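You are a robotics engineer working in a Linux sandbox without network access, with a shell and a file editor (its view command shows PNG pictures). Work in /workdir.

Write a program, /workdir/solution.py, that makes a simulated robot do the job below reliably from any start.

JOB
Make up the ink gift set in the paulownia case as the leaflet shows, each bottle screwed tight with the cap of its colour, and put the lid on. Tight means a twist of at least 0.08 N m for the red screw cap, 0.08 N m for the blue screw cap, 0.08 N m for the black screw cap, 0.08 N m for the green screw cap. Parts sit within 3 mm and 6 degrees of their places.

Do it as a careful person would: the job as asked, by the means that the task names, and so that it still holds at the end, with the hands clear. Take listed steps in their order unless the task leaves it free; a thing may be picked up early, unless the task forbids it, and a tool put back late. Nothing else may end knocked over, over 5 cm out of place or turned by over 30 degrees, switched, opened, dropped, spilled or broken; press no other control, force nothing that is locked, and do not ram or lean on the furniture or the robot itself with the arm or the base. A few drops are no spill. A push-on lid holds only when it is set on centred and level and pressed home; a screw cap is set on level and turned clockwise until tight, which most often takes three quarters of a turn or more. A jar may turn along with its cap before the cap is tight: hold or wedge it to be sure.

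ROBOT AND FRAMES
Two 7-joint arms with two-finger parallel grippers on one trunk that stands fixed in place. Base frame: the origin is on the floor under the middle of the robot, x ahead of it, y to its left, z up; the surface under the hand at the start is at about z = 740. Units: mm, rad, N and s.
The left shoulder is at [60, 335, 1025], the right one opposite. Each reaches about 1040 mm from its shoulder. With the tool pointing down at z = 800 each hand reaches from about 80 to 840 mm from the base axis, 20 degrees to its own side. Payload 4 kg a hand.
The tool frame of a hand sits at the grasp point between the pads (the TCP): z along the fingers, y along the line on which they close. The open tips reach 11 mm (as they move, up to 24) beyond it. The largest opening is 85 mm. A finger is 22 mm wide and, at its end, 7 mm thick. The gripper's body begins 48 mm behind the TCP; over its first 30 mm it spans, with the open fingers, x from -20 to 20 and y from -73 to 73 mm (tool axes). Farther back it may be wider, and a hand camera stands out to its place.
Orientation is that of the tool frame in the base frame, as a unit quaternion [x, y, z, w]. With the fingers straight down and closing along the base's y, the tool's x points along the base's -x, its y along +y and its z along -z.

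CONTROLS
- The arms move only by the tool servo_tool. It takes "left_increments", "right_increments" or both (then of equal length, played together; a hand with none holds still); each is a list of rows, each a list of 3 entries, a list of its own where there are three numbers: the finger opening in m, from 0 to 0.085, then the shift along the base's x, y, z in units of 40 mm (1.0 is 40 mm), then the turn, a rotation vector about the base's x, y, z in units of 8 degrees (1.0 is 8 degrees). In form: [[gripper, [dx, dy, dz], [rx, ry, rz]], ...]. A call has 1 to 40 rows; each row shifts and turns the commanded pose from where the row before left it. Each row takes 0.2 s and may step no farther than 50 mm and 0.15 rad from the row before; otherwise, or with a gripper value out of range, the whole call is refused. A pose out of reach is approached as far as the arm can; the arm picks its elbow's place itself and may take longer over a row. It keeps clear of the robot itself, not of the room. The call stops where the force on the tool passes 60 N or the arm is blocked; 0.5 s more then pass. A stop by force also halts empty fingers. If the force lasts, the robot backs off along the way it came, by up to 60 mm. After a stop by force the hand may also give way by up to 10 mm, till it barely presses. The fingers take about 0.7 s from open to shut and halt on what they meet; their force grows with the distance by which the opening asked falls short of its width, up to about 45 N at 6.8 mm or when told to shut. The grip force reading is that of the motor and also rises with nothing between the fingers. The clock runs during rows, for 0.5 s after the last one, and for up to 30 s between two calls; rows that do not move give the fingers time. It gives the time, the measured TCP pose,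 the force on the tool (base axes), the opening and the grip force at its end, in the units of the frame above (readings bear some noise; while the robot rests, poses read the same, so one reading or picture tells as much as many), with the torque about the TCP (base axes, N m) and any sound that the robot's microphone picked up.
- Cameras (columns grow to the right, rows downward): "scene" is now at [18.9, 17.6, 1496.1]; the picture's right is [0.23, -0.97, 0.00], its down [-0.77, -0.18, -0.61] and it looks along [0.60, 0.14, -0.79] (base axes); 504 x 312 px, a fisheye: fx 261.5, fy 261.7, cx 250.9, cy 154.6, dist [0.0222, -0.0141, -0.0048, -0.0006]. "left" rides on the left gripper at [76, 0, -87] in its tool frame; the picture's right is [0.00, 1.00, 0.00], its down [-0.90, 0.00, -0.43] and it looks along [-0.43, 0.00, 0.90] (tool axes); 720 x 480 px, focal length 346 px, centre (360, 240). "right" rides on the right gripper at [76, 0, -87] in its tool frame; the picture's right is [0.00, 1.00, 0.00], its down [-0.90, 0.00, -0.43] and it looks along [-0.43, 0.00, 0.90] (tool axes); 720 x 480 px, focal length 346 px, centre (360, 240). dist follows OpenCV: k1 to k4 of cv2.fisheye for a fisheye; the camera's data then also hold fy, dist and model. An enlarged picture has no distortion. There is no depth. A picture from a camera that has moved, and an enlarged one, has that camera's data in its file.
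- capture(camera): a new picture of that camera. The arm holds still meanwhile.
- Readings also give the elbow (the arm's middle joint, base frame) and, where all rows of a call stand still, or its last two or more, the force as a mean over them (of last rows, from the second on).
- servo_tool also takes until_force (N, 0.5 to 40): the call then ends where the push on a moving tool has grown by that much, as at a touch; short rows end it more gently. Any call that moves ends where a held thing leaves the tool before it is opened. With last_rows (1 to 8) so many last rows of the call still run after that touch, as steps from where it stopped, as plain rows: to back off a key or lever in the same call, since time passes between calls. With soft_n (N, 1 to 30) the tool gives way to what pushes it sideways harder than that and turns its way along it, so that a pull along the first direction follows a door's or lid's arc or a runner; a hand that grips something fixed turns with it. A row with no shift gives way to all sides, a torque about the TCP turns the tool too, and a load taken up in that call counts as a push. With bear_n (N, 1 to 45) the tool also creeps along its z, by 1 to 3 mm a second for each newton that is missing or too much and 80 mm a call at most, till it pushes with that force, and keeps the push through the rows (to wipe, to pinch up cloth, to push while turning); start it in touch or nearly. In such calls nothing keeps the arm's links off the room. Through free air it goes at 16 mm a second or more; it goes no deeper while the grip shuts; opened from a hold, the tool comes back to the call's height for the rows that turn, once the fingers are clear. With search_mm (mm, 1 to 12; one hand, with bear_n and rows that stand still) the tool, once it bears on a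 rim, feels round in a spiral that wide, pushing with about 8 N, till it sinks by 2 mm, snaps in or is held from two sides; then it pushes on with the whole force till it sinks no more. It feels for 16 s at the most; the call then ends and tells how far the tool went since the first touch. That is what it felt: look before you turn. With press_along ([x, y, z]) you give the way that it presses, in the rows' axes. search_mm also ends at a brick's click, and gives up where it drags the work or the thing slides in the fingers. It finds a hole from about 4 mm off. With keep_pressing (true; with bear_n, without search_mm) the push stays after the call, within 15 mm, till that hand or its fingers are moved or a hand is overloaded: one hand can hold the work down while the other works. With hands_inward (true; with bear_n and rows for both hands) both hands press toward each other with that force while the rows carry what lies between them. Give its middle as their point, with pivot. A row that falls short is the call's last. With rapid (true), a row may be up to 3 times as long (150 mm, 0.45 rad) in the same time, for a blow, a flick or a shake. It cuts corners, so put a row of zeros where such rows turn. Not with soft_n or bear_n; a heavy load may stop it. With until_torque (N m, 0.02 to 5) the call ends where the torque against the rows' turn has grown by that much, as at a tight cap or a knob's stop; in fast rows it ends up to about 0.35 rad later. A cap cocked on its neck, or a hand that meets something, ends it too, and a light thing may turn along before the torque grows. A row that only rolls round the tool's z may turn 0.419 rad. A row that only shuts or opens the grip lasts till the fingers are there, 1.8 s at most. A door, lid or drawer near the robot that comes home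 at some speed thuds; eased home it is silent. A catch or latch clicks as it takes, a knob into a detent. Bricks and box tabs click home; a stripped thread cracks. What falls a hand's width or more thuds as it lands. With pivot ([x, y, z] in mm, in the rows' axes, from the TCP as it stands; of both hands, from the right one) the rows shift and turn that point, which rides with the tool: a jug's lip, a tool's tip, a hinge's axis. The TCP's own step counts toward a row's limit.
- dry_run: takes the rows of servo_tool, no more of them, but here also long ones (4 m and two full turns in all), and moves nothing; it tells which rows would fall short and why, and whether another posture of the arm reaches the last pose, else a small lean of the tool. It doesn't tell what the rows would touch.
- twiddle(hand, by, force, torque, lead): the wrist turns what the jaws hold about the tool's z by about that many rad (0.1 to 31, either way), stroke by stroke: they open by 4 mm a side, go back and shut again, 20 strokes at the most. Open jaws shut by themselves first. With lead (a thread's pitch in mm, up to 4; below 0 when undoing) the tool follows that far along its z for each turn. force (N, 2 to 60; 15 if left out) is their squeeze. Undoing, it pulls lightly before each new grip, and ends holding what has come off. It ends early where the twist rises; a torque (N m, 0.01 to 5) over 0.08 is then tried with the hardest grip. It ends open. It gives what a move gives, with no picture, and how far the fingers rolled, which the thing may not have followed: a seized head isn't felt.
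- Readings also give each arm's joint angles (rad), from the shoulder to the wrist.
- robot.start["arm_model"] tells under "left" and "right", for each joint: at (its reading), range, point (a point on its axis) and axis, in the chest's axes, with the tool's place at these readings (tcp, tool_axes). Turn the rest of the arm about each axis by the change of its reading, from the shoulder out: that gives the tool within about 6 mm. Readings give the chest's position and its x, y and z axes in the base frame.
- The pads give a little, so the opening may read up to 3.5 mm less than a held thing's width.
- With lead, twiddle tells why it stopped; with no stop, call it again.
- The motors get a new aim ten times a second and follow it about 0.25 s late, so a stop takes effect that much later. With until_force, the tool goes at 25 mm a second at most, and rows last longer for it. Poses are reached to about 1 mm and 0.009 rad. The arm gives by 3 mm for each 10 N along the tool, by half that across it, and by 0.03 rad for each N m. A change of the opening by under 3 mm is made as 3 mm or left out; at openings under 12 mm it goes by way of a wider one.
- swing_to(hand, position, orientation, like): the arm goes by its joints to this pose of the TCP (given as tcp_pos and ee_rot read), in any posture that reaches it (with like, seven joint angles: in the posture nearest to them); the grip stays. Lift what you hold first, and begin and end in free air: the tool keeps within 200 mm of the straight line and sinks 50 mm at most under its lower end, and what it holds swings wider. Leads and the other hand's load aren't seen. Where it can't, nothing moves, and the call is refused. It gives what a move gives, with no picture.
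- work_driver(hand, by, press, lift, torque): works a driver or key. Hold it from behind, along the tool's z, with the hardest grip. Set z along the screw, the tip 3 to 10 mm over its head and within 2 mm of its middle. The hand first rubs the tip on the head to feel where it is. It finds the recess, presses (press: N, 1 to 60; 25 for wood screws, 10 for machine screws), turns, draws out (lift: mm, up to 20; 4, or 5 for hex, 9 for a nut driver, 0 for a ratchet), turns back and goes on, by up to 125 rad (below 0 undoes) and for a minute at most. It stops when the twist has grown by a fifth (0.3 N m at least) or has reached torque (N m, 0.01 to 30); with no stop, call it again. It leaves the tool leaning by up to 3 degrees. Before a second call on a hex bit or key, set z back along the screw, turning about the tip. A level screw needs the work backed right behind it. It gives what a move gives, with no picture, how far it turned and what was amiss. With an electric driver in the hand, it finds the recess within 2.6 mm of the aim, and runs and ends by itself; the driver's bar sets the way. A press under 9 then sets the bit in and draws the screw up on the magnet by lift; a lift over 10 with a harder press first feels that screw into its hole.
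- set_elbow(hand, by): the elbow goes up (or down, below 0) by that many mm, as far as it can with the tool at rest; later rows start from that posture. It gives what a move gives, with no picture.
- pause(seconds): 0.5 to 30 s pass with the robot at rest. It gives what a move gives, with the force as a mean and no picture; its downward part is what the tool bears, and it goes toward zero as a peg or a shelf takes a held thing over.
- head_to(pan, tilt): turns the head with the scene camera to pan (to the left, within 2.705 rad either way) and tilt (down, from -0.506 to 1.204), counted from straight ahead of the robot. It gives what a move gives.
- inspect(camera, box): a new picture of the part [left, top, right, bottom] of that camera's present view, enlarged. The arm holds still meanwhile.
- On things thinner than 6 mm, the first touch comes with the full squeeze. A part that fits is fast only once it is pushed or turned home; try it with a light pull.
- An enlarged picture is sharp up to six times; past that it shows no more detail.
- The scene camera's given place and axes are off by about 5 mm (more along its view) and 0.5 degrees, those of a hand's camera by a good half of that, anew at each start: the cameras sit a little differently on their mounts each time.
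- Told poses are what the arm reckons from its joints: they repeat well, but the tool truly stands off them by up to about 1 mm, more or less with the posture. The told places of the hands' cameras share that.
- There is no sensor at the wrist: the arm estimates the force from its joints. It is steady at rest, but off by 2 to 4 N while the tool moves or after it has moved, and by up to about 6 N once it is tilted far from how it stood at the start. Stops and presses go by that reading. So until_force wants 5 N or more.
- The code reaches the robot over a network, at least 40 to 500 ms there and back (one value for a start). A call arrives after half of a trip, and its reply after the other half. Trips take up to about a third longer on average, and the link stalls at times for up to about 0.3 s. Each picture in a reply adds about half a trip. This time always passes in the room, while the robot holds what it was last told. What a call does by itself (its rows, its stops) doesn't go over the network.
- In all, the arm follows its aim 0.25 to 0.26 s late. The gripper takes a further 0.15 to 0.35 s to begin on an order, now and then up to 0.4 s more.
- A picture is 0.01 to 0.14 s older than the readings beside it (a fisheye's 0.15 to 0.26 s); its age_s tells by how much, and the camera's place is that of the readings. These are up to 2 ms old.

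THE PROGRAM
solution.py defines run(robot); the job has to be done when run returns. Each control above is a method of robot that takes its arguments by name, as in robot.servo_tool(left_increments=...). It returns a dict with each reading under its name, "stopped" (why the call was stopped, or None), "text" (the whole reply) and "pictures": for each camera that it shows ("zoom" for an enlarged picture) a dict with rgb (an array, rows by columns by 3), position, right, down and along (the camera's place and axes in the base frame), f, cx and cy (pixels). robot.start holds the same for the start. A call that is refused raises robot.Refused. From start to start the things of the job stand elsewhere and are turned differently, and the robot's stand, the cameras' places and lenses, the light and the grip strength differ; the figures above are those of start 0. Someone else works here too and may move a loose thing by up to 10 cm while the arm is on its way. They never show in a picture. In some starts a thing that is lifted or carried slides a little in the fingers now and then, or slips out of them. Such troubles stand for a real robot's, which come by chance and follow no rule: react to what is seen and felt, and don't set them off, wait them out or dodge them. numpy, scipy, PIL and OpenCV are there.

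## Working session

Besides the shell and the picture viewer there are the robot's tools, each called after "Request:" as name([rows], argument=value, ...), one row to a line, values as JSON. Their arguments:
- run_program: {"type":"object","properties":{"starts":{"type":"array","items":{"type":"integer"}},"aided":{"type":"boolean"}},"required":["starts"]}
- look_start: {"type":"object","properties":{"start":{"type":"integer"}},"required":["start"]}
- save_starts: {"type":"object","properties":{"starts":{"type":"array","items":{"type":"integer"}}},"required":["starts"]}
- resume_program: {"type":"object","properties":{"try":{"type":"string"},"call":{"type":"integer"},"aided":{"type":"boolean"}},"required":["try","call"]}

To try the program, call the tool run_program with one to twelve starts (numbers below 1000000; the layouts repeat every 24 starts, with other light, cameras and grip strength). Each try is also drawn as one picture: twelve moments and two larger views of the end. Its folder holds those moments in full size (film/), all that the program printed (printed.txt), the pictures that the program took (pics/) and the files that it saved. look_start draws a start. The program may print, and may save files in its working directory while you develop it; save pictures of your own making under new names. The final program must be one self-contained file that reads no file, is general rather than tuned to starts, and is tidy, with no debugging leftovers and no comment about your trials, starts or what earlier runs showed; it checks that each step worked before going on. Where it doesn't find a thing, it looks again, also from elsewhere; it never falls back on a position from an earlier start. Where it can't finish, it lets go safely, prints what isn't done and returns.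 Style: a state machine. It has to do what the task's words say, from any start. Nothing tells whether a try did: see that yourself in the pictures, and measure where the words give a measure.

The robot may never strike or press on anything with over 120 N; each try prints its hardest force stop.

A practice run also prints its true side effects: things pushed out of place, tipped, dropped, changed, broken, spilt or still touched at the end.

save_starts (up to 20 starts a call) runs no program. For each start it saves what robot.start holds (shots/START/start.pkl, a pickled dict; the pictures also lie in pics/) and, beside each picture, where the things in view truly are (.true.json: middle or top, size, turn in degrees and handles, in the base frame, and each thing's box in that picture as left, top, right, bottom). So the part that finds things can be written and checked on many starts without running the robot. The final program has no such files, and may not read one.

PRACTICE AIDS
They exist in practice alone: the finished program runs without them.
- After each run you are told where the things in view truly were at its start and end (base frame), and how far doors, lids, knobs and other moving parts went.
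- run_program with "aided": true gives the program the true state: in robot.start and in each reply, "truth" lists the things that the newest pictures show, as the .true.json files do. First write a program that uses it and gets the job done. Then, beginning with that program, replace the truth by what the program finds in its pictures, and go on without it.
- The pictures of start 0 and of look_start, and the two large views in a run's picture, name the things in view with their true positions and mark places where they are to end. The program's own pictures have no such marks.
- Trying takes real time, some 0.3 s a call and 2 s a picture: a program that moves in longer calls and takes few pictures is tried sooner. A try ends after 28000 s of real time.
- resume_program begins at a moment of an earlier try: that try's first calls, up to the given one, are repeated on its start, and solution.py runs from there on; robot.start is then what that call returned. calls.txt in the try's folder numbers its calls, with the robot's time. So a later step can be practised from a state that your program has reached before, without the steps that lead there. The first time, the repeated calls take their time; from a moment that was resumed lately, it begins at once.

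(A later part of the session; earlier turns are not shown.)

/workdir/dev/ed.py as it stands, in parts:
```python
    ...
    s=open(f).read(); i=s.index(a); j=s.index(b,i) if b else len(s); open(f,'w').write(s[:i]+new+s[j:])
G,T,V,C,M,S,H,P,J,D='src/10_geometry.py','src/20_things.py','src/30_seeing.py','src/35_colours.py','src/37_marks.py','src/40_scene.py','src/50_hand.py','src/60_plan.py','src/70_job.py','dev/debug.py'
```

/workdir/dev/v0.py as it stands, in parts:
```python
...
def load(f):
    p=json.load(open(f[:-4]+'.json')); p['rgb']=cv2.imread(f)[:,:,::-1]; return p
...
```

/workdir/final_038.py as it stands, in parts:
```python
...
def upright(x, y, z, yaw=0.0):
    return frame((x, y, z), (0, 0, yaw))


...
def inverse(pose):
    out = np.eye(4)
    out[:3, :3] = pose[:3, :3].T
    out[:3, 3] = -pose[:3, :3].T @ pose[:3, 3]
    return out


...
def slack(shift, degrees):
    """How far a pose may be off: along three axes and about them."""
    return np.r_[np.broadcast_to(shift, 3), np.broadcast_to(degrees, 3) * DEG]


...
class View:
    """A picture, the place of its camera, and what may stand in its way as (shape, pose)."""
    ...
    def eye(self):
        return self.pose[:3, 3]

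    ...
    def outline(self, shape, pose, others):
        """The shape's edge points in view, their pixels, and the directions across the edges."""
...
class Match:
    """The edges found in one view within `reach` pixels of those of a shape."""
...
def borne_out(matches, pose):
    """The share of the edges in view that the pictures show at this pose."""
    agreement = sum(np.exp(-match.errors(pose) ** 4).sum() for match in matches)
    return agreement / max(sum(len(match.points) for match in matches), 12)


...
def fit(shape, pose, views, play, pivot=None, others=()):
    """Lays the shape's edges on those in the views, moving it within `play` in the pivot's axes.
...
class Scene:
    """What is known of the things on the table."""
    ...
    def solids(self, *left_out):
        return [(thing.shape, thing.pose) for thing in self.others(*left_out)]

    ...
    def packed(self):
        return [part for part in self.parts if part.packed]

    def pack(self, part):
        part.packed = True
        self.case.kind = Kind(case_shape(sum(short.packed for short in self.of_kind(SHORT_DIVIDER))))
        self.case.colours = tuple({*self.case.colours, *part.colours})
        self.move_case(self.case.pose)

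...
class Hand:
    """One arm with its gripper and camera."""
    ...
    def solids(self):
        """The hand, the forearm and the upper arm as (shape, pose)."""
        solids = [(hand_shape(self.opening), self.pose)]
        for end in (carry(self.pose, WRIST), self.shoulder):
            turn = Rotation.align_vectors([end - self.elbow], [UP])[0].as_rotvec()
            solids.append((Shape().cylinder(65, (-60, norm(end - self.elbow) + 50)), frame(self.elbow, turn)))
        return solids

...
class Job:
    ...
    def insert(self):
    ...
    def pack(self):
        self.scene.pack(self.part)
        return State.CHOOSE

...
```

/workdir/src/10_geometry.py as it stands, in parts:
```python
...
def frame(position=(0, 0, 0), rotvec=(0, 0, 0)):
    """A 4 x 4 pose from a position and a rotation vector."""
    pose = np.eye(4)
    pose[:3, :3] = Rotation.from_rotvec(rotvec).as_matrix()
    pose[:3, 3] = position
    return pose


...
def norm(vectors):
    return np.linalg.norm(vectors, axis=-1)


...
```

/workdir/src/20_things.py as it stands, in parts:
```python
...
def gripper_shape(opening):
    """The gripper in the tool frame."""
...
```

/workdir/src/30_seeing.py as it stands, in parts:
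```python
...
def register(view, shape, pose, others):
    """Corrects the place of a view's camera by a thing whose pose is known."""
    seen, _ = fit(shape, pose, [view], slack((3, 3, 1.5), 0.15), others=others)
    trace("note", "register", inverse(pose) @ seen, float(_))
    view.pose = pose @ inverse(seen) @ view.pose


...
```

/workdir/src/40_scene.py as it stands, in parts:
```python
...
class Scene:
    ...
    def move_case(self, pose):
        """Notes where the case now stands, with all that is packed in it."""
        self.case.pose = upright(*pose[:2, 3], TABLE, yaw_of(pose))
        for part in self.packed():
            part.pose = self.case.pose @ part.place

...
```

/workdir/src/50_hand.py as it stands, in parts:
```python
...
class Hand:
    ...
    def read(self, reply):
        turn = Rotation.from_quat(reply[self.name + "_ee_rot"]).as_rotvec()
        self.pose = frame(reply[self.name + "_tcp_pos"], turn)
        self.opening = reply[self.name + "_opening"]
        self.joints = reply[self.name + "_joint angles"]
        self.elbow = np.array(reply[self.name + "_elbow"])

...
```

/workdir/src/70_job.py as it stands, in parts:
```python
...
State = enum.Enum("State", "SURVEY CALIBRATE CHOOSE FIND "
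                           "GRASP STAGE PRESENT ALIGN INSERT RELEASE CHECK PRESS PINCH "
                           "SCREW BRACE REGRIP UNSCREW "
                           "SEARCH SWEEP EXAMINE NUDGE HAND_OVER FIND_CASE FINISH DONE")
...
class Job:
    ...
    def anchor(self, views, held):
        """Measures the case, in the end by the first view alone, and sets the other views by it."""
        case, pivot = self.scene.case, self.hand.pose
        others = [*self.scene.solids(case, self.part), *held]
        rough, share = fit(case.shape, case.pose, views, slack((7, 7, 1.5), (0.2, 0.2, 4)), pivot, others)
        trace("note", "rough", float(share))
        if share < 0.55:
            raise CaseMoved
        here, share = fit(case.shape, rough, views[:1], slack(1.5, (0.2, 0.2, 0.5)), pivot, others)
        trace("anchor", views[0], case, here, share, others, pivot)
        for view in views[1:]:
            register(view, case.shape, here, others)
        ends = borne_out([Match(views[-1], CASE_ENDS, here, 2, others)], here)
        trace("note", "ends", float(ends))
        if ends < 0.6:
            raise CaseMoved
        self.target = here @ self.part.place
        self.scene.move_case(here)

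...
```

View /workdir/runs/040_start94/probe_start_zoom.png

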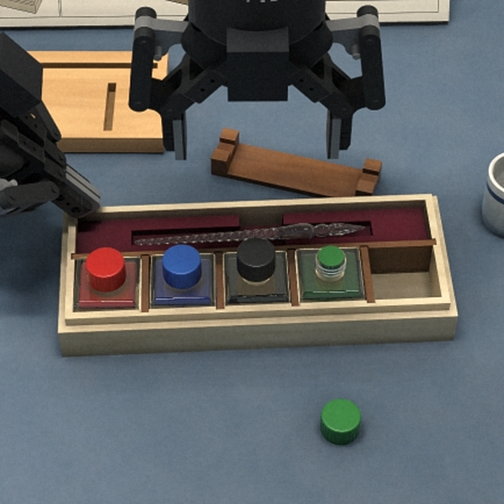

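View /workdir/runs/040_start94/probe_scene_scene.png

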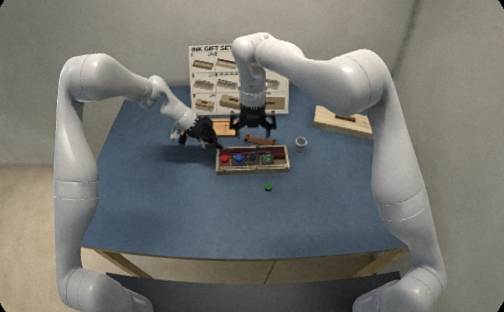

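```bash
cd /workdir && grep -n "def case_ends" -A14 src/20_things.py; grep -n "def case_shape" -A16 src/20_things.py; grep -n "def solids" -A22 src/50_hand.py; grep -n "def borne_out" -A22 src/*.py | cut -d- -f2-; grep -n "def register" -A16 src/*.py | cut -d- -f2-
```

```text
36:def case_ends():
37-    """The edges that tell where the case stands lengthwise."""
38-    return Shape().box(both(130), both(52), (0, LEDGE), (0, 7, 10)).box(both(125), both(47), (0, RIM))
39-
40-
41-def divider_shape(half, count, grooves=()):
42-    shape = Shape().box(both(half), both(2.5), (0, 30)).posts(both(half), both(2.5), (2, 30), 12)
43-    shape.rectangle(both(half), both(2.5), 30, (count, 6)).rectangle(both(half), both(2.5), 2, (0, 6))
44-    shape.rectangle(both(half - 2), both(2.5), 0, (count, 0))
45-    for groove in grooves:
46-        shape.posts(both(2.8, groove), [-2.5], (0, 30), 4)
47-    return shape
48-
49-
50-def bed_shape():
18:def case_shape(dividers=0):
19-    """The case with so many short dividers in it; they show best where it stands lengthwise."""
20-    shape = Shape().box(both(130), both(52), (0, FLOOR)).rectangle(both(130), both(52), 0, (20, 8))
21-    shape.rectangle(both(130), both(52), LEDGE, (30, 14)).posts(both(130), both(52), (0, LEDGE), 4)
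22-    shape.rectangle(both(125), both(47), RIM, (30, 14)).rectangle(both(120), both(42), RIM, (30, 14))
23-    for sign in (-1, 1):
24-        for length, width, height in ((125, 47, RIM), (130, 52, LEDGE)):
25-            shape.box(both(length), (sign * 42, sign * width), (0, height))
26-            shape.box((sign * 120, sign * length), both(width), (0, height))
27-    shape.posts(both(120), both(2.8, LONG_GROOVE_Y), (12, RIM), 4)
28-    for groove, cell in zip(GROOVES, CELLS):
29-        shape.posts(both(2.8, groove), [-42], (12, RIM), 3).ring(8.9, FLOOR, 16, cell, -16)
30-    for groove in GROOVES[:dividers]:
31-        xs, ys = both(2.5, groove), both(22, CELL_Y)
32-        shape.box(xs, ys, (FLOOR, FLOOR + 30)).rectangle(xs, ys, FLOOR + 30, (0, 8))
33-    return shape
34-
80:    def solids(self):
81-        """The hand, the forearm and the upper arm as (shape, pose)."""
82-        solids = [(hand_shape(self.opening), self.pose)]
83-        for end in (carry(self.pose, WRIST), self.shoulder):
84-            turn = Rotation.align_vectors([end - self.elbow], [UP])[0].as_rotvec()
85-            solids.append((Shape().cylinder(65, (-60, norm(end - self.elbow) + 50)), frame(self.elbow, turn)))
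86-        return solids
87-
88-    def overreach(self, tool):
89-        """By how much the wrist would lie beyond the stretched arm."""
90-        return norm(carry(tool, WRIST) - self.shoulder) - REACH
91-
92-    def inward(self, point):
93-        return unit((self.shoulder - point) * (1, 1, 0))
94-
95-    def pulled_in(self, tool):
96-        """The pose, moved toward the shoulder as far as the reach demands."""
97-        for _ in range(4):
98-            tool = shifted(tool, self.inward(carry(tool, WRIST)) * max(0.0, self.overreach(tool)))
99-        return tool
100-
101-    def bearing(self, tool):
102-        away = -self.inward(carry(tool, WRIST))
src/30_seeing.py:117:def borne_out(matches, pose):
118-    """The share of the edges in view that the pictures show at this pose."""
119-    agreement = sum(np.exp(-match.errors(pose) ** 4).sum() for match in matches)
120-    return agreement / max(sum(len(match.points) for match in matches), 12)
121-
122-
123-def rough_fits(shape, placed, views, others):
124-    """Tries poses all over the slack; yields the best few that differ, as shares of the slack."""
125-    outlines = [view.outline(shape, placed(np.zeros(6)), others) for view in views]
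126-    drifts = [np.stack([view.project(carry(placed(step), points))
127-                        - view.project(carry(placed(-step), points)) for step in np.eye(6) / 2])
128-              for view, (points, _, _) in zip(views, outlines)]
129-    drift = np.concatenate(drifts, 1).reshape(6, -1)
130-    squares, ways = np.linalg.eigh(2 * drift @ drift.T / max(drift.shape[1], 1))
131-    sweeps, spans = np.sqrt(np.abs(squares)), np.abs(ways).sum(0)
132-    step = 1.5
133-    while np.prod(2 * (sweeps * spans // step) + 1) > TRIALS:
134-        step *= 1.05
135-    spots = grid(*[np.arange(-count, count + 1) for count in sweeps * spans // step]) * step
136-    trials = spots / np.maximum(sweeps, 1e-9) @ ways.T
137-    spots, trials = (values[np.abs(trials).max(1) < 1.05] for values in (spots, trials))
138-    merit = sum(view.edginess(pixels[::2] + np.tensordot(trials, drift[:, ::2], 1), normals[::2]).sum(1)
139-                for view, (_, pixels, normals), drift in zip(views, outlines, drifts))
src/30_seeing.py:178:def register(view, shape, pose, others):
179-    """Corrects the place of a view's camera by a thing whose pose is known."""
180-    seen, _ = fit(shape, pose, [view], slack((3, 3, 1.5), 0.15), others=others)
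181-    trace("note", "register", inverse(pose) @ seen, float(_))
182-    view.pose = pose @ inverse(seen) @ view.pose
183-
184-
185-def calibrate(views, case):
186-    """Finds how a camera sits on its mount, and the case, from views of it from several sides."""
187-    shape, mount, stand = CASE.shape, slack(7, 0.7), slack((30, 30, 0.1), (0.01, 0.01, 4))
188-    fits = [fit(shape, case, [view], slack((20, 20, 8), (0.5, 0.5, 2))) for view in views]
189-    matches = [Match(view, shape, pose, 2) for view, (pose, _) in zip(views, fits)]
190-
191-    def errors(shares):
192-        error, moved = change(shares[:6] * mount), case @ change(shares[6:] * stand)
193-        return np.concatenate([match.errors(moved, match.view.told @ error) for match in matches])
194-
```

```bash
cd /workdir && sed -n 1,116p src/30_seeing.py; sed -n 140,177p src/30_seeing.py; sed -n 1,80p src/50_hand.py
```

```text
# ---------------------------------------------------------------- seeing edges

DIRECTIONS = 8
TRIALS = 60000


def slack(shift, degrees):
    """How far a pose may be off: along three axes and about them."""
    return np.r_[np.broadcast_to(shift, 3), np.broadcast_to(degrees, 3) * DEG]


def change(amounts):
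    return frame(amounts[:3], amounts[3:])


class View:
    """A picture, the place of its camera, and what may stand in its way as (shape, pose)."""

    def __init__(self, picture, camera_error, hiders):
        axes = np.c_[picture["right"], picture["down"], picture["along"]]
        self.told = frame(picture["position"], rotvec_of(axes))
        self.pose = self.told @ camera_error
        self.focal, self.centre = picture["f"], np.array([picture["cx"], picture["cy"]]) - 0.5
        self.image = cv2.GaussianBlur(np.asarray(picture["rgb"], np.float32), (0, 0), 0.7)
        self.hiders = list(hiders)

    @property
    def eye(self):
        return self.pose[:3, 3]

    def project(self, points, camera=None):
        ahead = carry(inverse(self.pose if camera is None else camera), points)
        return self.centre + self.focal * ahead[..., :2] / np.maximum(ahead[..., 2:], 1.0)

    def sample(self, pixels):
        return cv2.remap(self.image, pixels.astype(np.float32), None, cv2.INTER_CUBIC,
                         borderMode=cv2.BORDER_REPLICATE)

    def shows(self, points, others=(), margin=1.0):
        """Which points lie in the picture with nothing known in front of them."""
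        pixels = self.project(points)
        shown = ((pixels > 4) & (pixels < np.array(self.image.shape[1::-1]) - 5)).all(1)
        for shape, pose in [*self.hiders, *others]:
            back = inverse(pose)
            shown[shown] = ~shape.hides(carry(back, points[shown]), carry(back, self.eye), margin)
        return shown

    def outline(self, shape, pose, others):
        """The shape's edge points in view, their pixels, and the directions across the edges."""
        points, tangents = shape.edges(carry(inverse(pose), self.eye))
        shown = self.shows(carry(pose, points), others)
        points, tangents = points[shown], tangents[shown]
        pixels = self.project(carry(pose, points))
        along = unit(self.project(carry(pose, points + 0.1 * tangents)) - pixels)
        return points, pixels, along[:, ::-1] * (1, -1)

    def edge_maps(self):
        """For each direction, how clearly an edge runs across it at each pixel, from 0 to 1."""
        light = cv2.GaussianBlur(self.image.mean(2), (0, 0), 3) + 25
        slopes = [cv2.Sobel(self.image, cv2.CV_32F, *order, scale=1 / 8) for order in ((1, 0), (0, 1))]
        xx, xy, yy = (np.einsum("ijk,ijk->ij", a, b) / light ** 2
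                      for a, b in itertools.combinations_with_replacement(slopes, 2))
        maps = []
        for angle in np.arange(DIRECTIONS) * 2 * np.pi / DIRECTIONS:
            across = (xx - yy) * float(np.cos(angle)) + 2 * xy * float(np.sin(angle))
            strength = np.sqrt(np.maximum(cv2.GaussianBlur(across, (0, 0), 1.0), 0))
            maps.append(strength / (strength + 0.08))
        return np.pad(np.stack(maps)[:, 1:-1, 1:-1], ((0, 0), (1, 1), (1, 1)))

    def edginess(self, pixels, normals):
        direction = np.rint(np.arctan2(normals[..., 1], normals[..., 0]) / np.pi * DIRECTIONS).astype(int)
        spots = np.clip(np.rint(pixels), 0, np.array(self.image.shape[1::-1]) - 1).astype(np.int32)
        return self.edge_maps[direction % DIRECTIONS, spots[..., 1], spots[..., 0]]


class Match:
    """The edges found in one view within `reach` pixels of those of a shape."""

    def __init__(self, view, shape, pose, reach, others=()):
        self.view = view
        self.grain = max(1.0, 0.55 * view.focal / norm(pose[:3, 3] - view.eye))
        self.points, self.pixels, self.normals = view.outline(shape, pose, others)
        self.found = np.zeros(len(self.points), bool)
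        if not len(self.points):
            return
        steps = spread(reach + 1, 0.5)
        lines = self.pixels[:, None] + steps[:, None] * self.normals[:, None]
        along = self.normals[:, None, ::-1] * (1, -1)
        profile = np.mean([view.sample(lines + side * along) for side in range(-2, 3)], 0)
        slope = norm(profile[:, 2:] - profile[:, :-2]) / (profile.mean((1, 2))[:, None] + 25)
        before, middle, after = slope[:, :-2], slope[:, 1:-1], slope[:, 2:]
        peak = (middle >= before) & (middle > after) & (middle > 0.035)
        merit = peak * np.sqrt(middle) * np.exp(-(steps[2:-2] / reach) ** 2)
        offset = steps[2:-2] + 0.25 * (after - before) / np.maximum(2 * middle - before - after, 1e-6)
        self.found = peak.any(1)
        offset = np.take_along_axis(offset, merit.argmax(1)[:, None], 1)
        self.pixels = self.pixels + self.found[:, None] * offset * self.normals

    def errors(self, pose, camera=None):
        """How far the edges are off, in pixels or, where those are finer, in half millimetres."""
        off = self.view.project(carry(pose, self.points), camera) - self.pixels
        return (off * self.normals).sum(1)[self.found] / self.grain


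def settle(errors, guess):
    """Least squares that discounts outliers. Each unknown is expected within -1 and 1."""
    same = np.eye(len(guess))
    for _ in range(3):
        error = errors(guess)
        slope = np.stack([errors(guess + step) - error for step in 1e-3 * same]) / 1e-3
        weighed = slope / (1 + (error / 0.6) ** 2)
        guess = guess - np.linalg.solve(weighed @ slope.T + 4 * same, weighed @ error + 4 * guess)
    return guess


    merit = (merit + 1e-6) * (1 - 0.03 * norm(trials) ** 2)
    worthwhile = 0.8 * merit.max()
    for _ in range(5):
        best = merit.argmax()
        if merit[best] > worthwhile:
            yield trials[best]
        merit[norm(spots - spots[best]) < max(4, 1.8 * step)] = 0


def fit(shape, pose, views, play, pivot=None, others=()):
    """Lays the shape's edges on those in the views, moving it within `play` in the pivot's axes.

    Gives the pose and the share of its edges in view that the pictures bear out.
    """
    pivot = pose if pivot is None else pivot
    offset = inverse(pivot) @ pose

    def placed(shares):
        return pivot @ change(shares * play) @ offset

    def errors(shares):
        moved = placed(shares)
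        return np.concatenate([match.errors(moved) for match in matches])

    results = []
    for shares in (np.zeros(6), *rough_fits(shape, placed, views, others)):
        for reach in (4, 3, 2, 2):
            matches = [Match(view, shape, placed(shares), reach, others) for view in views]
            shares = settle(errors, shares)
        results.append((placed(shares), borne_out(matches, placed(shares))))
    return max(results, key=lambda result: result[1])


def weight_of(shape, pose, share, views, others):
    """How many more of the edges in view speak for a fitted pose than against it."""
    return (2 * share - 1) * sum(len(view.outline(shape, pose, others)[0]) for view in views)


# ---------------------------------------------------------------- the arms

DOWN = frame(rotvec=(0, np.pi, 0))
WRIST = np.array([0.0, 0.0, -309.4])
UPPER_ARM, FOREARM, REACH = 420.8, 314.4, 722.0
ELBOW_PLAY = 0.35
STROKE = 346 * DEG
PARK = np.array([340.0, 480.0, 1040.0])
ROW_SHIFT, ROW_TURN, CALL_ROWS = 44.0, 0.14, 40


def pointing_down(position, yaw):
    """A tool pose with the fingers down; at yaw 0 the camera is on the robot's side."""
    return upright(*position, yaw) @ DOWN


def heading(tool):
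    return yaw_of(tool @ DOWN)


def lean_of(tool):
    """The rotation vector that leans the tool out of the vertical."""
    return rotvec_of(tool @ inverse(pointing_down((0, 0, 0), heading(tool))))


def between(start, end, share):
    pose = frame(rotvec=share * rotvec_of(end @ inverse(start))) @ start
    pose[:3, 3] = start[:3, 3] + share * (end[:3, 3] - start[:3, 3])
    return pose


def paced(poses, pace, turn=ROW_TURN):
    """One pose for each row along a path, starting and ending gently."""
    costs = [max(norm(b[:3, 3] - a[:3, 3]) / pace, norm(rotvec_of(b @ inverse(a))) / turn, 1e-6)
             for a, b in zip(poses, poses[1:])]
    marks = np.r_[0, np.cumsum(costs)]
    ease = 0.35 if pace > 12 else 1.0
    for count in itertools.count(1):
        rank = np.minimum(np.arange(count), np.arange(count)[::-1])
        steps = np.minimum(1.0, ease * (rank + 1))
        if steps.sum() >= marks[-1]:
            break
    spots = np.interp(np.cumsum(steps) / steps.sum() * marks[-1], marks, np.arange(len(poses)))
    legs = np.minimum(spots.astype(int), len(poses) - 2)
    return [between(poses[leg], poses[leg + 1], spot - leg) for leg, spot in zip(legs, spots)]


class Slip(Exception):
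    """What the hand held has left the fingers."""


class Blocked(Exception):
    """A move through what should be free air was stopped."""


class CaseMoved(Exception):
    """The case isn't where it was."""


class Hand:
    """One arm with its gripper and camera."""

    def __init__(self, robot, name):
        self.robot, self.name = robot, name
        self.side = 1 if name == "left" else -1
        self.shoulder = np.array([60.0, 335.0 * self.side, 1025.0])
        self.camera_error = np.eye(4)
        self.read(robot.start)
        self.aim, self.grip, self.width = self.pose.copy(), 85.0, 0.0
        self.loaded = self.parked = False
        self.other = None

    def read(self, reply):
        turn = Rotation.from_quat(reply[self.name + "_ee_rot"]).as_rotvec()
        self.pose = frame(reply[self.name + "_tcp_pos"], turn)
        self.opening = reply[self.name + "_opening"]
        self.joints = reply[self.name + "_joint angles"]
        self.elbow = np.array(reply[self.name + "_elbow"])

    def solids(self):
```

```bash
cd /workdir && grep -n "class Scene" -A150 src/*.py | cut -d- -f3- | grep -n -E "def (solids|move_case|pack|locate_case|others)" -A20 | cut -d- -f2- | head -110
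```

```text
16:    def others(self, *left_out):
        """The things that may be in the way. Packed short dividers count as part of the case."""
        return [thing for thing in self.known(*left_out) if not (thing.packed and thing.kind is SHORT_DIVIDER)]

20:    def solids(self, *left_out):
        return [(thing.shape, thing.pose) for thing in self.others(*left_out)]

    def of_kind(self, *kinds):
        return [thing for kind in kinds for thing in self.things if thing.kind is kind]

26:    def move_case(self, pose):
        """Notes where the case now stands, with all that is packed in it."""
        self.case.pose = upright(*pose[:2, 3], TABLE, yaw_of(pose))
        for part in self.packed():
            part.pose = self.case.pose @ part.place

32:    def packed(self):
        return [part for part in self.parts if part.packed]

35:    def pack(self, part):
        part.packed = True
        self.case.kind = Kind(case_shape(sum(short.packed for short in self.of_kind(SHORT_DIVIDER))))
        self.case.colours = tuple({*self.case.colours, *part.colours})
        self.move_case(self.case.pose)

    def alike(self, thing):
        """The other things that have any of this one's colours, as solids."""
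        return [(other.shape, other.pose) for other in self.known(thing) if {*other.colours} & {*thing.colours}]

    def candidates(self, thing, maps):
        """Places where the colours and the outline suggest the thing, as (view, merit, pose)."""
        return [(table_map.view, merit, pose) for table_map in maps for merit, pose
                in table_map.search(thing.shape.hull(), thing.colours, thing.kind.yaws(), self.alike(thing))[:3]]

    def locate(self, thing, maps):
        """Looks for a thing that stands on the table. Notes where, and tells whether it is there."""
        play = level_slack(9, 3 * thing.kind.sides)
        finds = []
        for view, merit, rough in self.candidates(thing, maps):
            for yaw in np.arange(0, 90, 22.5 if thing.kind is BOTTLE else 90) * DEG:
-
65:    def locate_case(self, maps):
        """Looks for the case after it was moved, with all that is packed in it."""
        former = self.case.pose
        for part in self.packed():
            part.pose = None
        found = self.locate(self.case, maps)
        self.move_case(min((self.case.pose, self.case.pose @ HALF_TURN),
                           key=lambda pose: abs(yaw_of(inverse(former) @ pose))))
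        return found

    def spot(self, thing, maps):
        """Looks anywhere for a patch that could be the thing, however it lies."""
        finds = Silhouette(thing, maps, self.known(thing), (LEAFLET, RACK)).best_poses(self.case.position, 650)
        trace("note", "spot", *[float(merit) for merit, _ in finds], *[pose for _, pose in finds[:1]])
        if finds:
            thing.pose = finds[0][1]
        return bool(finds)

    def examine(self, thing, maps):
        """Finds how a thing lies, near where it is expected, from views of it from several sides."""
        shape, others, views = thing.shape, self.solids(thing), [table_map.view for table_map in maps]
```

```bash
cd /workdir && export OMP_NUM_THREADS=1 OPENBLAS_NUM_THREADS=1 && cat > dev/t_ends94.py <<'EOF'
import pickle, sys, numpy as np, cv2, types
sys.path.insert(0, '/workdir')
import importlib.util
spec = importlib.util.spec_from_file_location("sol", sys.argv[1] if len(sys.argv) > 1 else "final_038.py")
S = importlib.util.module_from_spec(spec); sys.modules["sol"] = S; spec.loader.exec_module(S)
d = pickle.load(open("runs/040_start94/probe.pkl", "rb"))
robot = types.SimpleNamespace(start=d["start"])
L, R = S.Hand(robot, "left"), S.Hand(robot, "right")
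print(L.pose[:3,3], L.elbow, R.pose[:3,3], R.elbow)
scene = S.Scene()
scene.case.pose = S.upright(601, -1, S.TABLE, -87.5 * S.DEG)
for p in scene.parts:
    if p.name == "black cap": part = p; break
    scene.pack(p)
print([p.name for p in scene.packed()])
case = scene.case
hid = [s for h in (L, R) for s in h.solids()]
head = S.View(d["start"]["pictures"]["zoom"], np.eye(4), hid)
hand = S.View(d["right"]["pictures"]["right"], np.eye(4), hid)
others = [*scene.solids(case, part), (part.shape, case.pose @ part.place)]
for name, v in (("hand", hand), ("head", head)):
    seen, share = S.fit(case.shape, case.pose, [v], S.slack((22, 22, 8), (0.5, 0.5, 1.5)), others=others)
    print(name, np.round((S.inverse(case.pose) @ seen)[:3, 3], 1), round(share, 2), len(v.outline(case.shape, seen, others)[0]))
    v.pose = case.pose @ S.inverse(seen) @ v.pose
    m = S.Match(v, S.CASE_ENDS, case.pose, 2, others)
    print("  ends", S.borne_out([m], case.pose), len(m.points), m.found.sum())
    img = np.clip(v.image, 0, 255).astype(np.uint8)[..., ::-1].copy()
    img = cv2.resize(img, None, fx=2, fy=2)
    for p in v.outline(case.shape, case.pose, others)[1]:
        cv2.circle(img, tuple(np.rint(2 * p + .5).astype(int)), 1, (255, 255, 0), -1)
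    for p, f in zip(m.pixels, m.found):
        cv2.circle(img, tuple(np.rint(2 * p + .5).astype(int)), 3, (0, 255, 0) if f else (0, 0, 255), 1)
    cv2.imwrite(f"view/ends94_{name}.png", img)
EOF
python3 dev/t_ends94.py
```

```text
[637.7 123.9 801.3] [ 401.   316.  1271.2] [600.6  -2.4 890. ] [ 343.  -157.9 1284.9]
['long divider', 'short divider 1', 'short divider 2', 'short divider 3', 'short divider 4', 'pen bed', 'pen', 'red bottle', 'blue bottle', 'black bottle', 'green bottle', 'red cap', 'blue cap']
hand [0. 0. 0.] 0.0 0
  ends 0.0 0 0
head [  6.   -2.2 -12.6] 0.9 206
  ends 0.8562099581786914 33 30
```

```bash
cd /workdir && grep -n "def look" -A8 src/50_hand.py | head -14; cat runs/040_start94/pics/1008_right.json | head -c 600
```

```text
183:    def look(self):
184-        hiders = [(gripper_shape(self.opening), self.pose), *self.other.solids()[:0 if self.other.parked else 1]]
185-        return View(self.robot.capture(camera=self.name)["pictures"][self.name], self.camera_error, hiders)
186-
187-    def close_on(self, width):
188-        """Shuts the fingers. Tells whether they hold a thing of that width."""
189-        self.width, self.grip = width, max(0.0, width - 7)
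190-        self.play([self.aim])
191-        self.loaded = -3.5 < self.opening - width < 2.5
--
248:    def look(self, point, span):
249-        """An enlarged picture that is about `span` wide at the point."""
250-        away = point - self.EYE
251-        self.robot.head_to(pan=float(np.arctan2(away[1], away[0])),
{"position": [676.7, -2.1, 976.4], "right": [0.0023, -1.0, 0.0014], "down": [-0.9018, -0.0015, 0.4323], "along": [-0.4323, -0.0023, -0.9018], "f": 346.0, "cx": 360.0, "cy": 240.0, "age_s": 0.024}
```

View /workdir/runs/040_start94/probe_right_right.png

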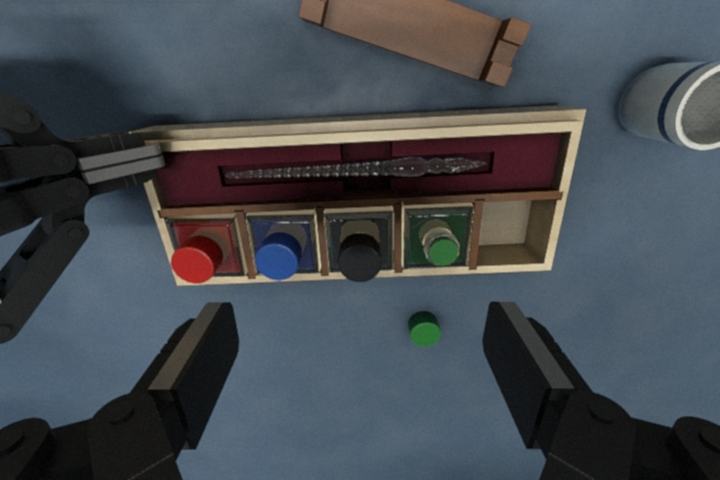

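```bash
cd /workdir && export OMP_NUM_THREADS=1 OPENBLAS_NUM_THREADS=1 && python3 - <<'EOF'
import re
s = open("dev/t_ends94.py").read()
s = s.replace('np.eye(4), hid)\nothers', 'np.eye(4), [(S.gripper_shape(R.opening), R.pose), L.solids()[0]])\nothers')
s += '''
rng = np.random.default_rng(0)
good = head.pose.copy()
for scale in (0, 1, 2, 3):
    out = []
    for k in range(8 if scale else 1):
        head.pose = S.frame(rng.normal(size=3) * scale * (1, 1, 0.5)) @ good
        rough, share = S.fit(case.shape, case.pose, [hand, head], S.slack((7, 7, 1.5), (0.2, 0.2, 4)), R.pose, others)
        here, _ = S.fit(case.shape, rough, [hand], S.slack(1.5, (0.2, 0.2, 0.5)), R.pose, others)
        S.register(head, case.shape, here, others)
        ends = S.borne_out([S.Match(head, S.CASE_ENDS, here, 2, others)], here)
        out.append(f"{share:.2f}/{ends:.2f}")
    print(scale, *out)
'''
open("dev/t_ends94.py", "w").write(s)
EOF
python3 dev/t_ends94.py
```

```text
[637.7 123.9 801.3] [ 401.   316.  1271.2] [600.6  -2.4 890. ] [ 343.  -157.9 1284.9]
['long divider', 'short divider 1', 'short divider 2', 'short divider 3', 'short divider 4', 'pen bed', 'pen', 'red bottle', 'blue bottle', 'black bottle', 'green bottle', 'red cap', 'blue cap']
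hand [ 0.7 -0.4  2.6] 0.9 292
  ends 0.683569583191303 19 16
head [  6.   -2.2 -12.6] 0.9 206
  ends 0.8562099581786914 33 30
0 0.87/0.82
1 0.84/0.83 0.80/0.68 0.80/0.84 0.72/0.84 0.81/0.81 0.78/0.75 0.71/0.82 0.87/0.82
2 0.76/0.84 0.74/0.54 0.83/0.82 0.83/0.82 0.67/0.72 0.64/0.59 0.82/0.97 0.66/0.67
3 0.69/0.78 0.60/0.91 0.74/0.86 0.83/0.77 0.71/0.80 0.73/0.72 0.73/0.53 0.72/0.64
```

```bash
cd /workdir && export OMP_NUM_THREADS=1 OPENBLAS_NUM_THREADS=1 && cat >> dev/t_ends94.py <<'EOF'
print("moved lengthwise: rough/ends/left-over error")
true = case.pose.copy()
for dist in (6, 8, 10, 12, 14, 17, 20, 25, 30, 40, 49, 60, 98):
    out = []
    for sign in (1, -1):
        for k in range(3):
            head.pose = S.frame(rng.normal(size=3) * (1, 1, 0.5)) @ good
            scene.move_case(true @ S.frame((sign * dist, rng.normal(), 0)))
            others = [*scene.solids(case, part), (part.shape, case.pose @ part.place)]
            rough, share = S.fit(case.shape, case.pose, [hand, head], S.slack((7, 7, 1.5), (0.2, 0.2, 4)), R.pose, others)
            here, _ = S.fit(case.shape, rough, [hand], S.slack(1.5, (0.2, 0.2, 0.5)), R.pose, others)
            S.register(head, case.shape, here, others)
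            ends = S.borne_out([S.Match(head, S.CASE_ENDS, here, 2, others)], here)
            out.append(f"{share:.2f}/{ends:.2f}/{(S.inverse(true) @ here)[0, 3]:.0f}")
    print(dist, *out)
EOF
python3 dev/t_ends94.py | tail -14
```

```text
moved lengthwise: rough/ends/left-over error
6 0.81/0.92/0 0.69/0.87/-0 0.79/0.75/0 0.65/0.23/-6 0.75/0.83/-0 0.85/0.82/-0
8 0.70/0.90/-0 0.73/0.86/0 0.75/0.84/-0 0.85/0.82/-0 0.77/0.84/-0 0.84/0.83/-0
10 0.69/0.81/0 0.67/0.85/0 0.72/0.64/5 0.78/0.84/-0 0.68/0.86/-1 0.71/0.28/-6
12 0.71/0.63/5 0.65/0.74/5 0.59/0.69/5 0.67/0.25/-5 0.73/0.83/-6 0.73/0.83/-6
14 0.70/0.68/5 0.66/0.62/5 0.65/0.67/5 0.64/0.20/-6 0.68/0.25/-6 0.65/0.81/-6
17 0.59/0.10/10 0.58/0.20/10 0.60/0.07/11 0.64/0.19/-11 0.49/0.19/-12 0.64/0.25/-7
20 0.45/0.15/14 0.60/0.06/11 0.58/0.10/13 0.64/0.18/-13 0.58/0.11/-12 0.61/0.19/-14
25 0.55/0.05/19 0.45/0.03/18 0.56/0.06/21 0.58/0.04/-19 0.47/0.04/-19 0.60/0.04/-25
30 0.55/0.12/25 0.51/0.04/23 0.54/0.06/22 0.54/0.07/-24 0.58/0.06/-37 0.59/0.06/-35
40 0.56/0.06/34 0.55/0.05/44 0.55/0.08/44 0.54/0.11/-40 0.63/0.11/-46 0.61/0.12/-45
49 0.59/0.05/45 0.58/0.08/45 0.60/0.08/50 0.67/0.23/-50 0.65/0.23/-50 0.68/0.24/-50
60 0.55/0.07/54 0.54/0.20/56 0.58/0.20/54 0.56/0.18/-58 0.62/0.21/-56 0.63/0.11/-66
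98 0.52/0.03/92 0.54/0.11/92 0.54/0.07/98 0.67/0.16/-98 0.61/0.15/-98 0.64/0.19/-98
```

```bash
cd /workdir && export OMP_NUM_THREADS=1 OPENBLAS_NUM_THREADS=1 && python3 - <<'EOF'
s = open("dev/t_ends94.py").read()
s = s[:s.index("rng = np.random")] + '''
rng = np.random.default_rng(1)
good, true, rows = head.pose.copy(), case.pose.copy(), []
for k in range(150):
    head.pose = S.frame(rng.normal(size=3) * 2.2 * (1, 1, 0.5)) @ good
    rough, share = S.fit(case.shape, case.pose, [hand, head], S.slack((7, 7, 1.5), (0.2, 0.2, 4)), R.pose, others)
    here, _ = S.fit(case.shape, rough, [hand], S.slack(1.5, (0.2, 0.2, 0.5)), R.pose, others)
    S.register(head, case.shape, here, others)
    ends = S.borne_out([S.Match(head, S.CASE_ENDS, here, 2, others)], here)
    rows.append((share, ends, np.linalg.norm((S.inverse(true) @ here)[:2, 3])))
rows = np.array(rows)
for lo, hi in ((0, .3), (.3, .45), (.45, .6), (.6, 1.1)):
    m = (rows[:, 1] >= lo) & (rows[:, 1] < hi)
    print(lo, hi, m.sum(), "errors", np.round(np.sort(rows[m, 2])[::-1][:12], 1))
print("lowest rough", np.round(np.sort(rows[:, 0])[:6], 2))
'''
open("dev/t_ends94b.py", "w").write(s)
EOF
python3 dev/t_ends94b.py | tail -5
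```

```text
0 0.3 1 errors [0.3]
0.3 0.45 1 errors [5.]
0.45 0.6 16 errors [4.7 0.3 0.3 0.3 0.2 0.2 0.2 0.2 0.2 0.2 0.2 0.1]
0.6 1.1 132 errors [5.5 5.4 4.7 4.7 4.7 4.7 4.6 4.6 4.6 0.3 0.3 0.3]
lowest rough [0.58 0.61 0.61 0.61 0.61 0.62]
```

```bash
cd /workdir && python3 - <<'EOF'
f = "src/70_job.py"
s = open(f).read()
a = "        if ends < 0.6:\n"
b = "        if ends < (0.45 if self.visits[State.FIND_CASE] else 0.6):  # less wary once it has been found anew\n"
assert s.count(a) == 1
open(f, "w").write(s.replace(a, b))
EOF
python3 dev/final.py && diff final_038.py solution.py; cp solution.py final_041.py; python3 -m py_compile solution.py && python3 -m pyflakes solution.py 2>/dev/null; grep -n -E "trace|open\(|truth|pickle" solution.py | head
```

```text
2277 lines; long: []
2247c2247
<         if ends < 0.6:
---
>         if ends < (0.45 if self.visits[State.FIND_CASE] else 0.6):  # less wary once it has been found anew
```

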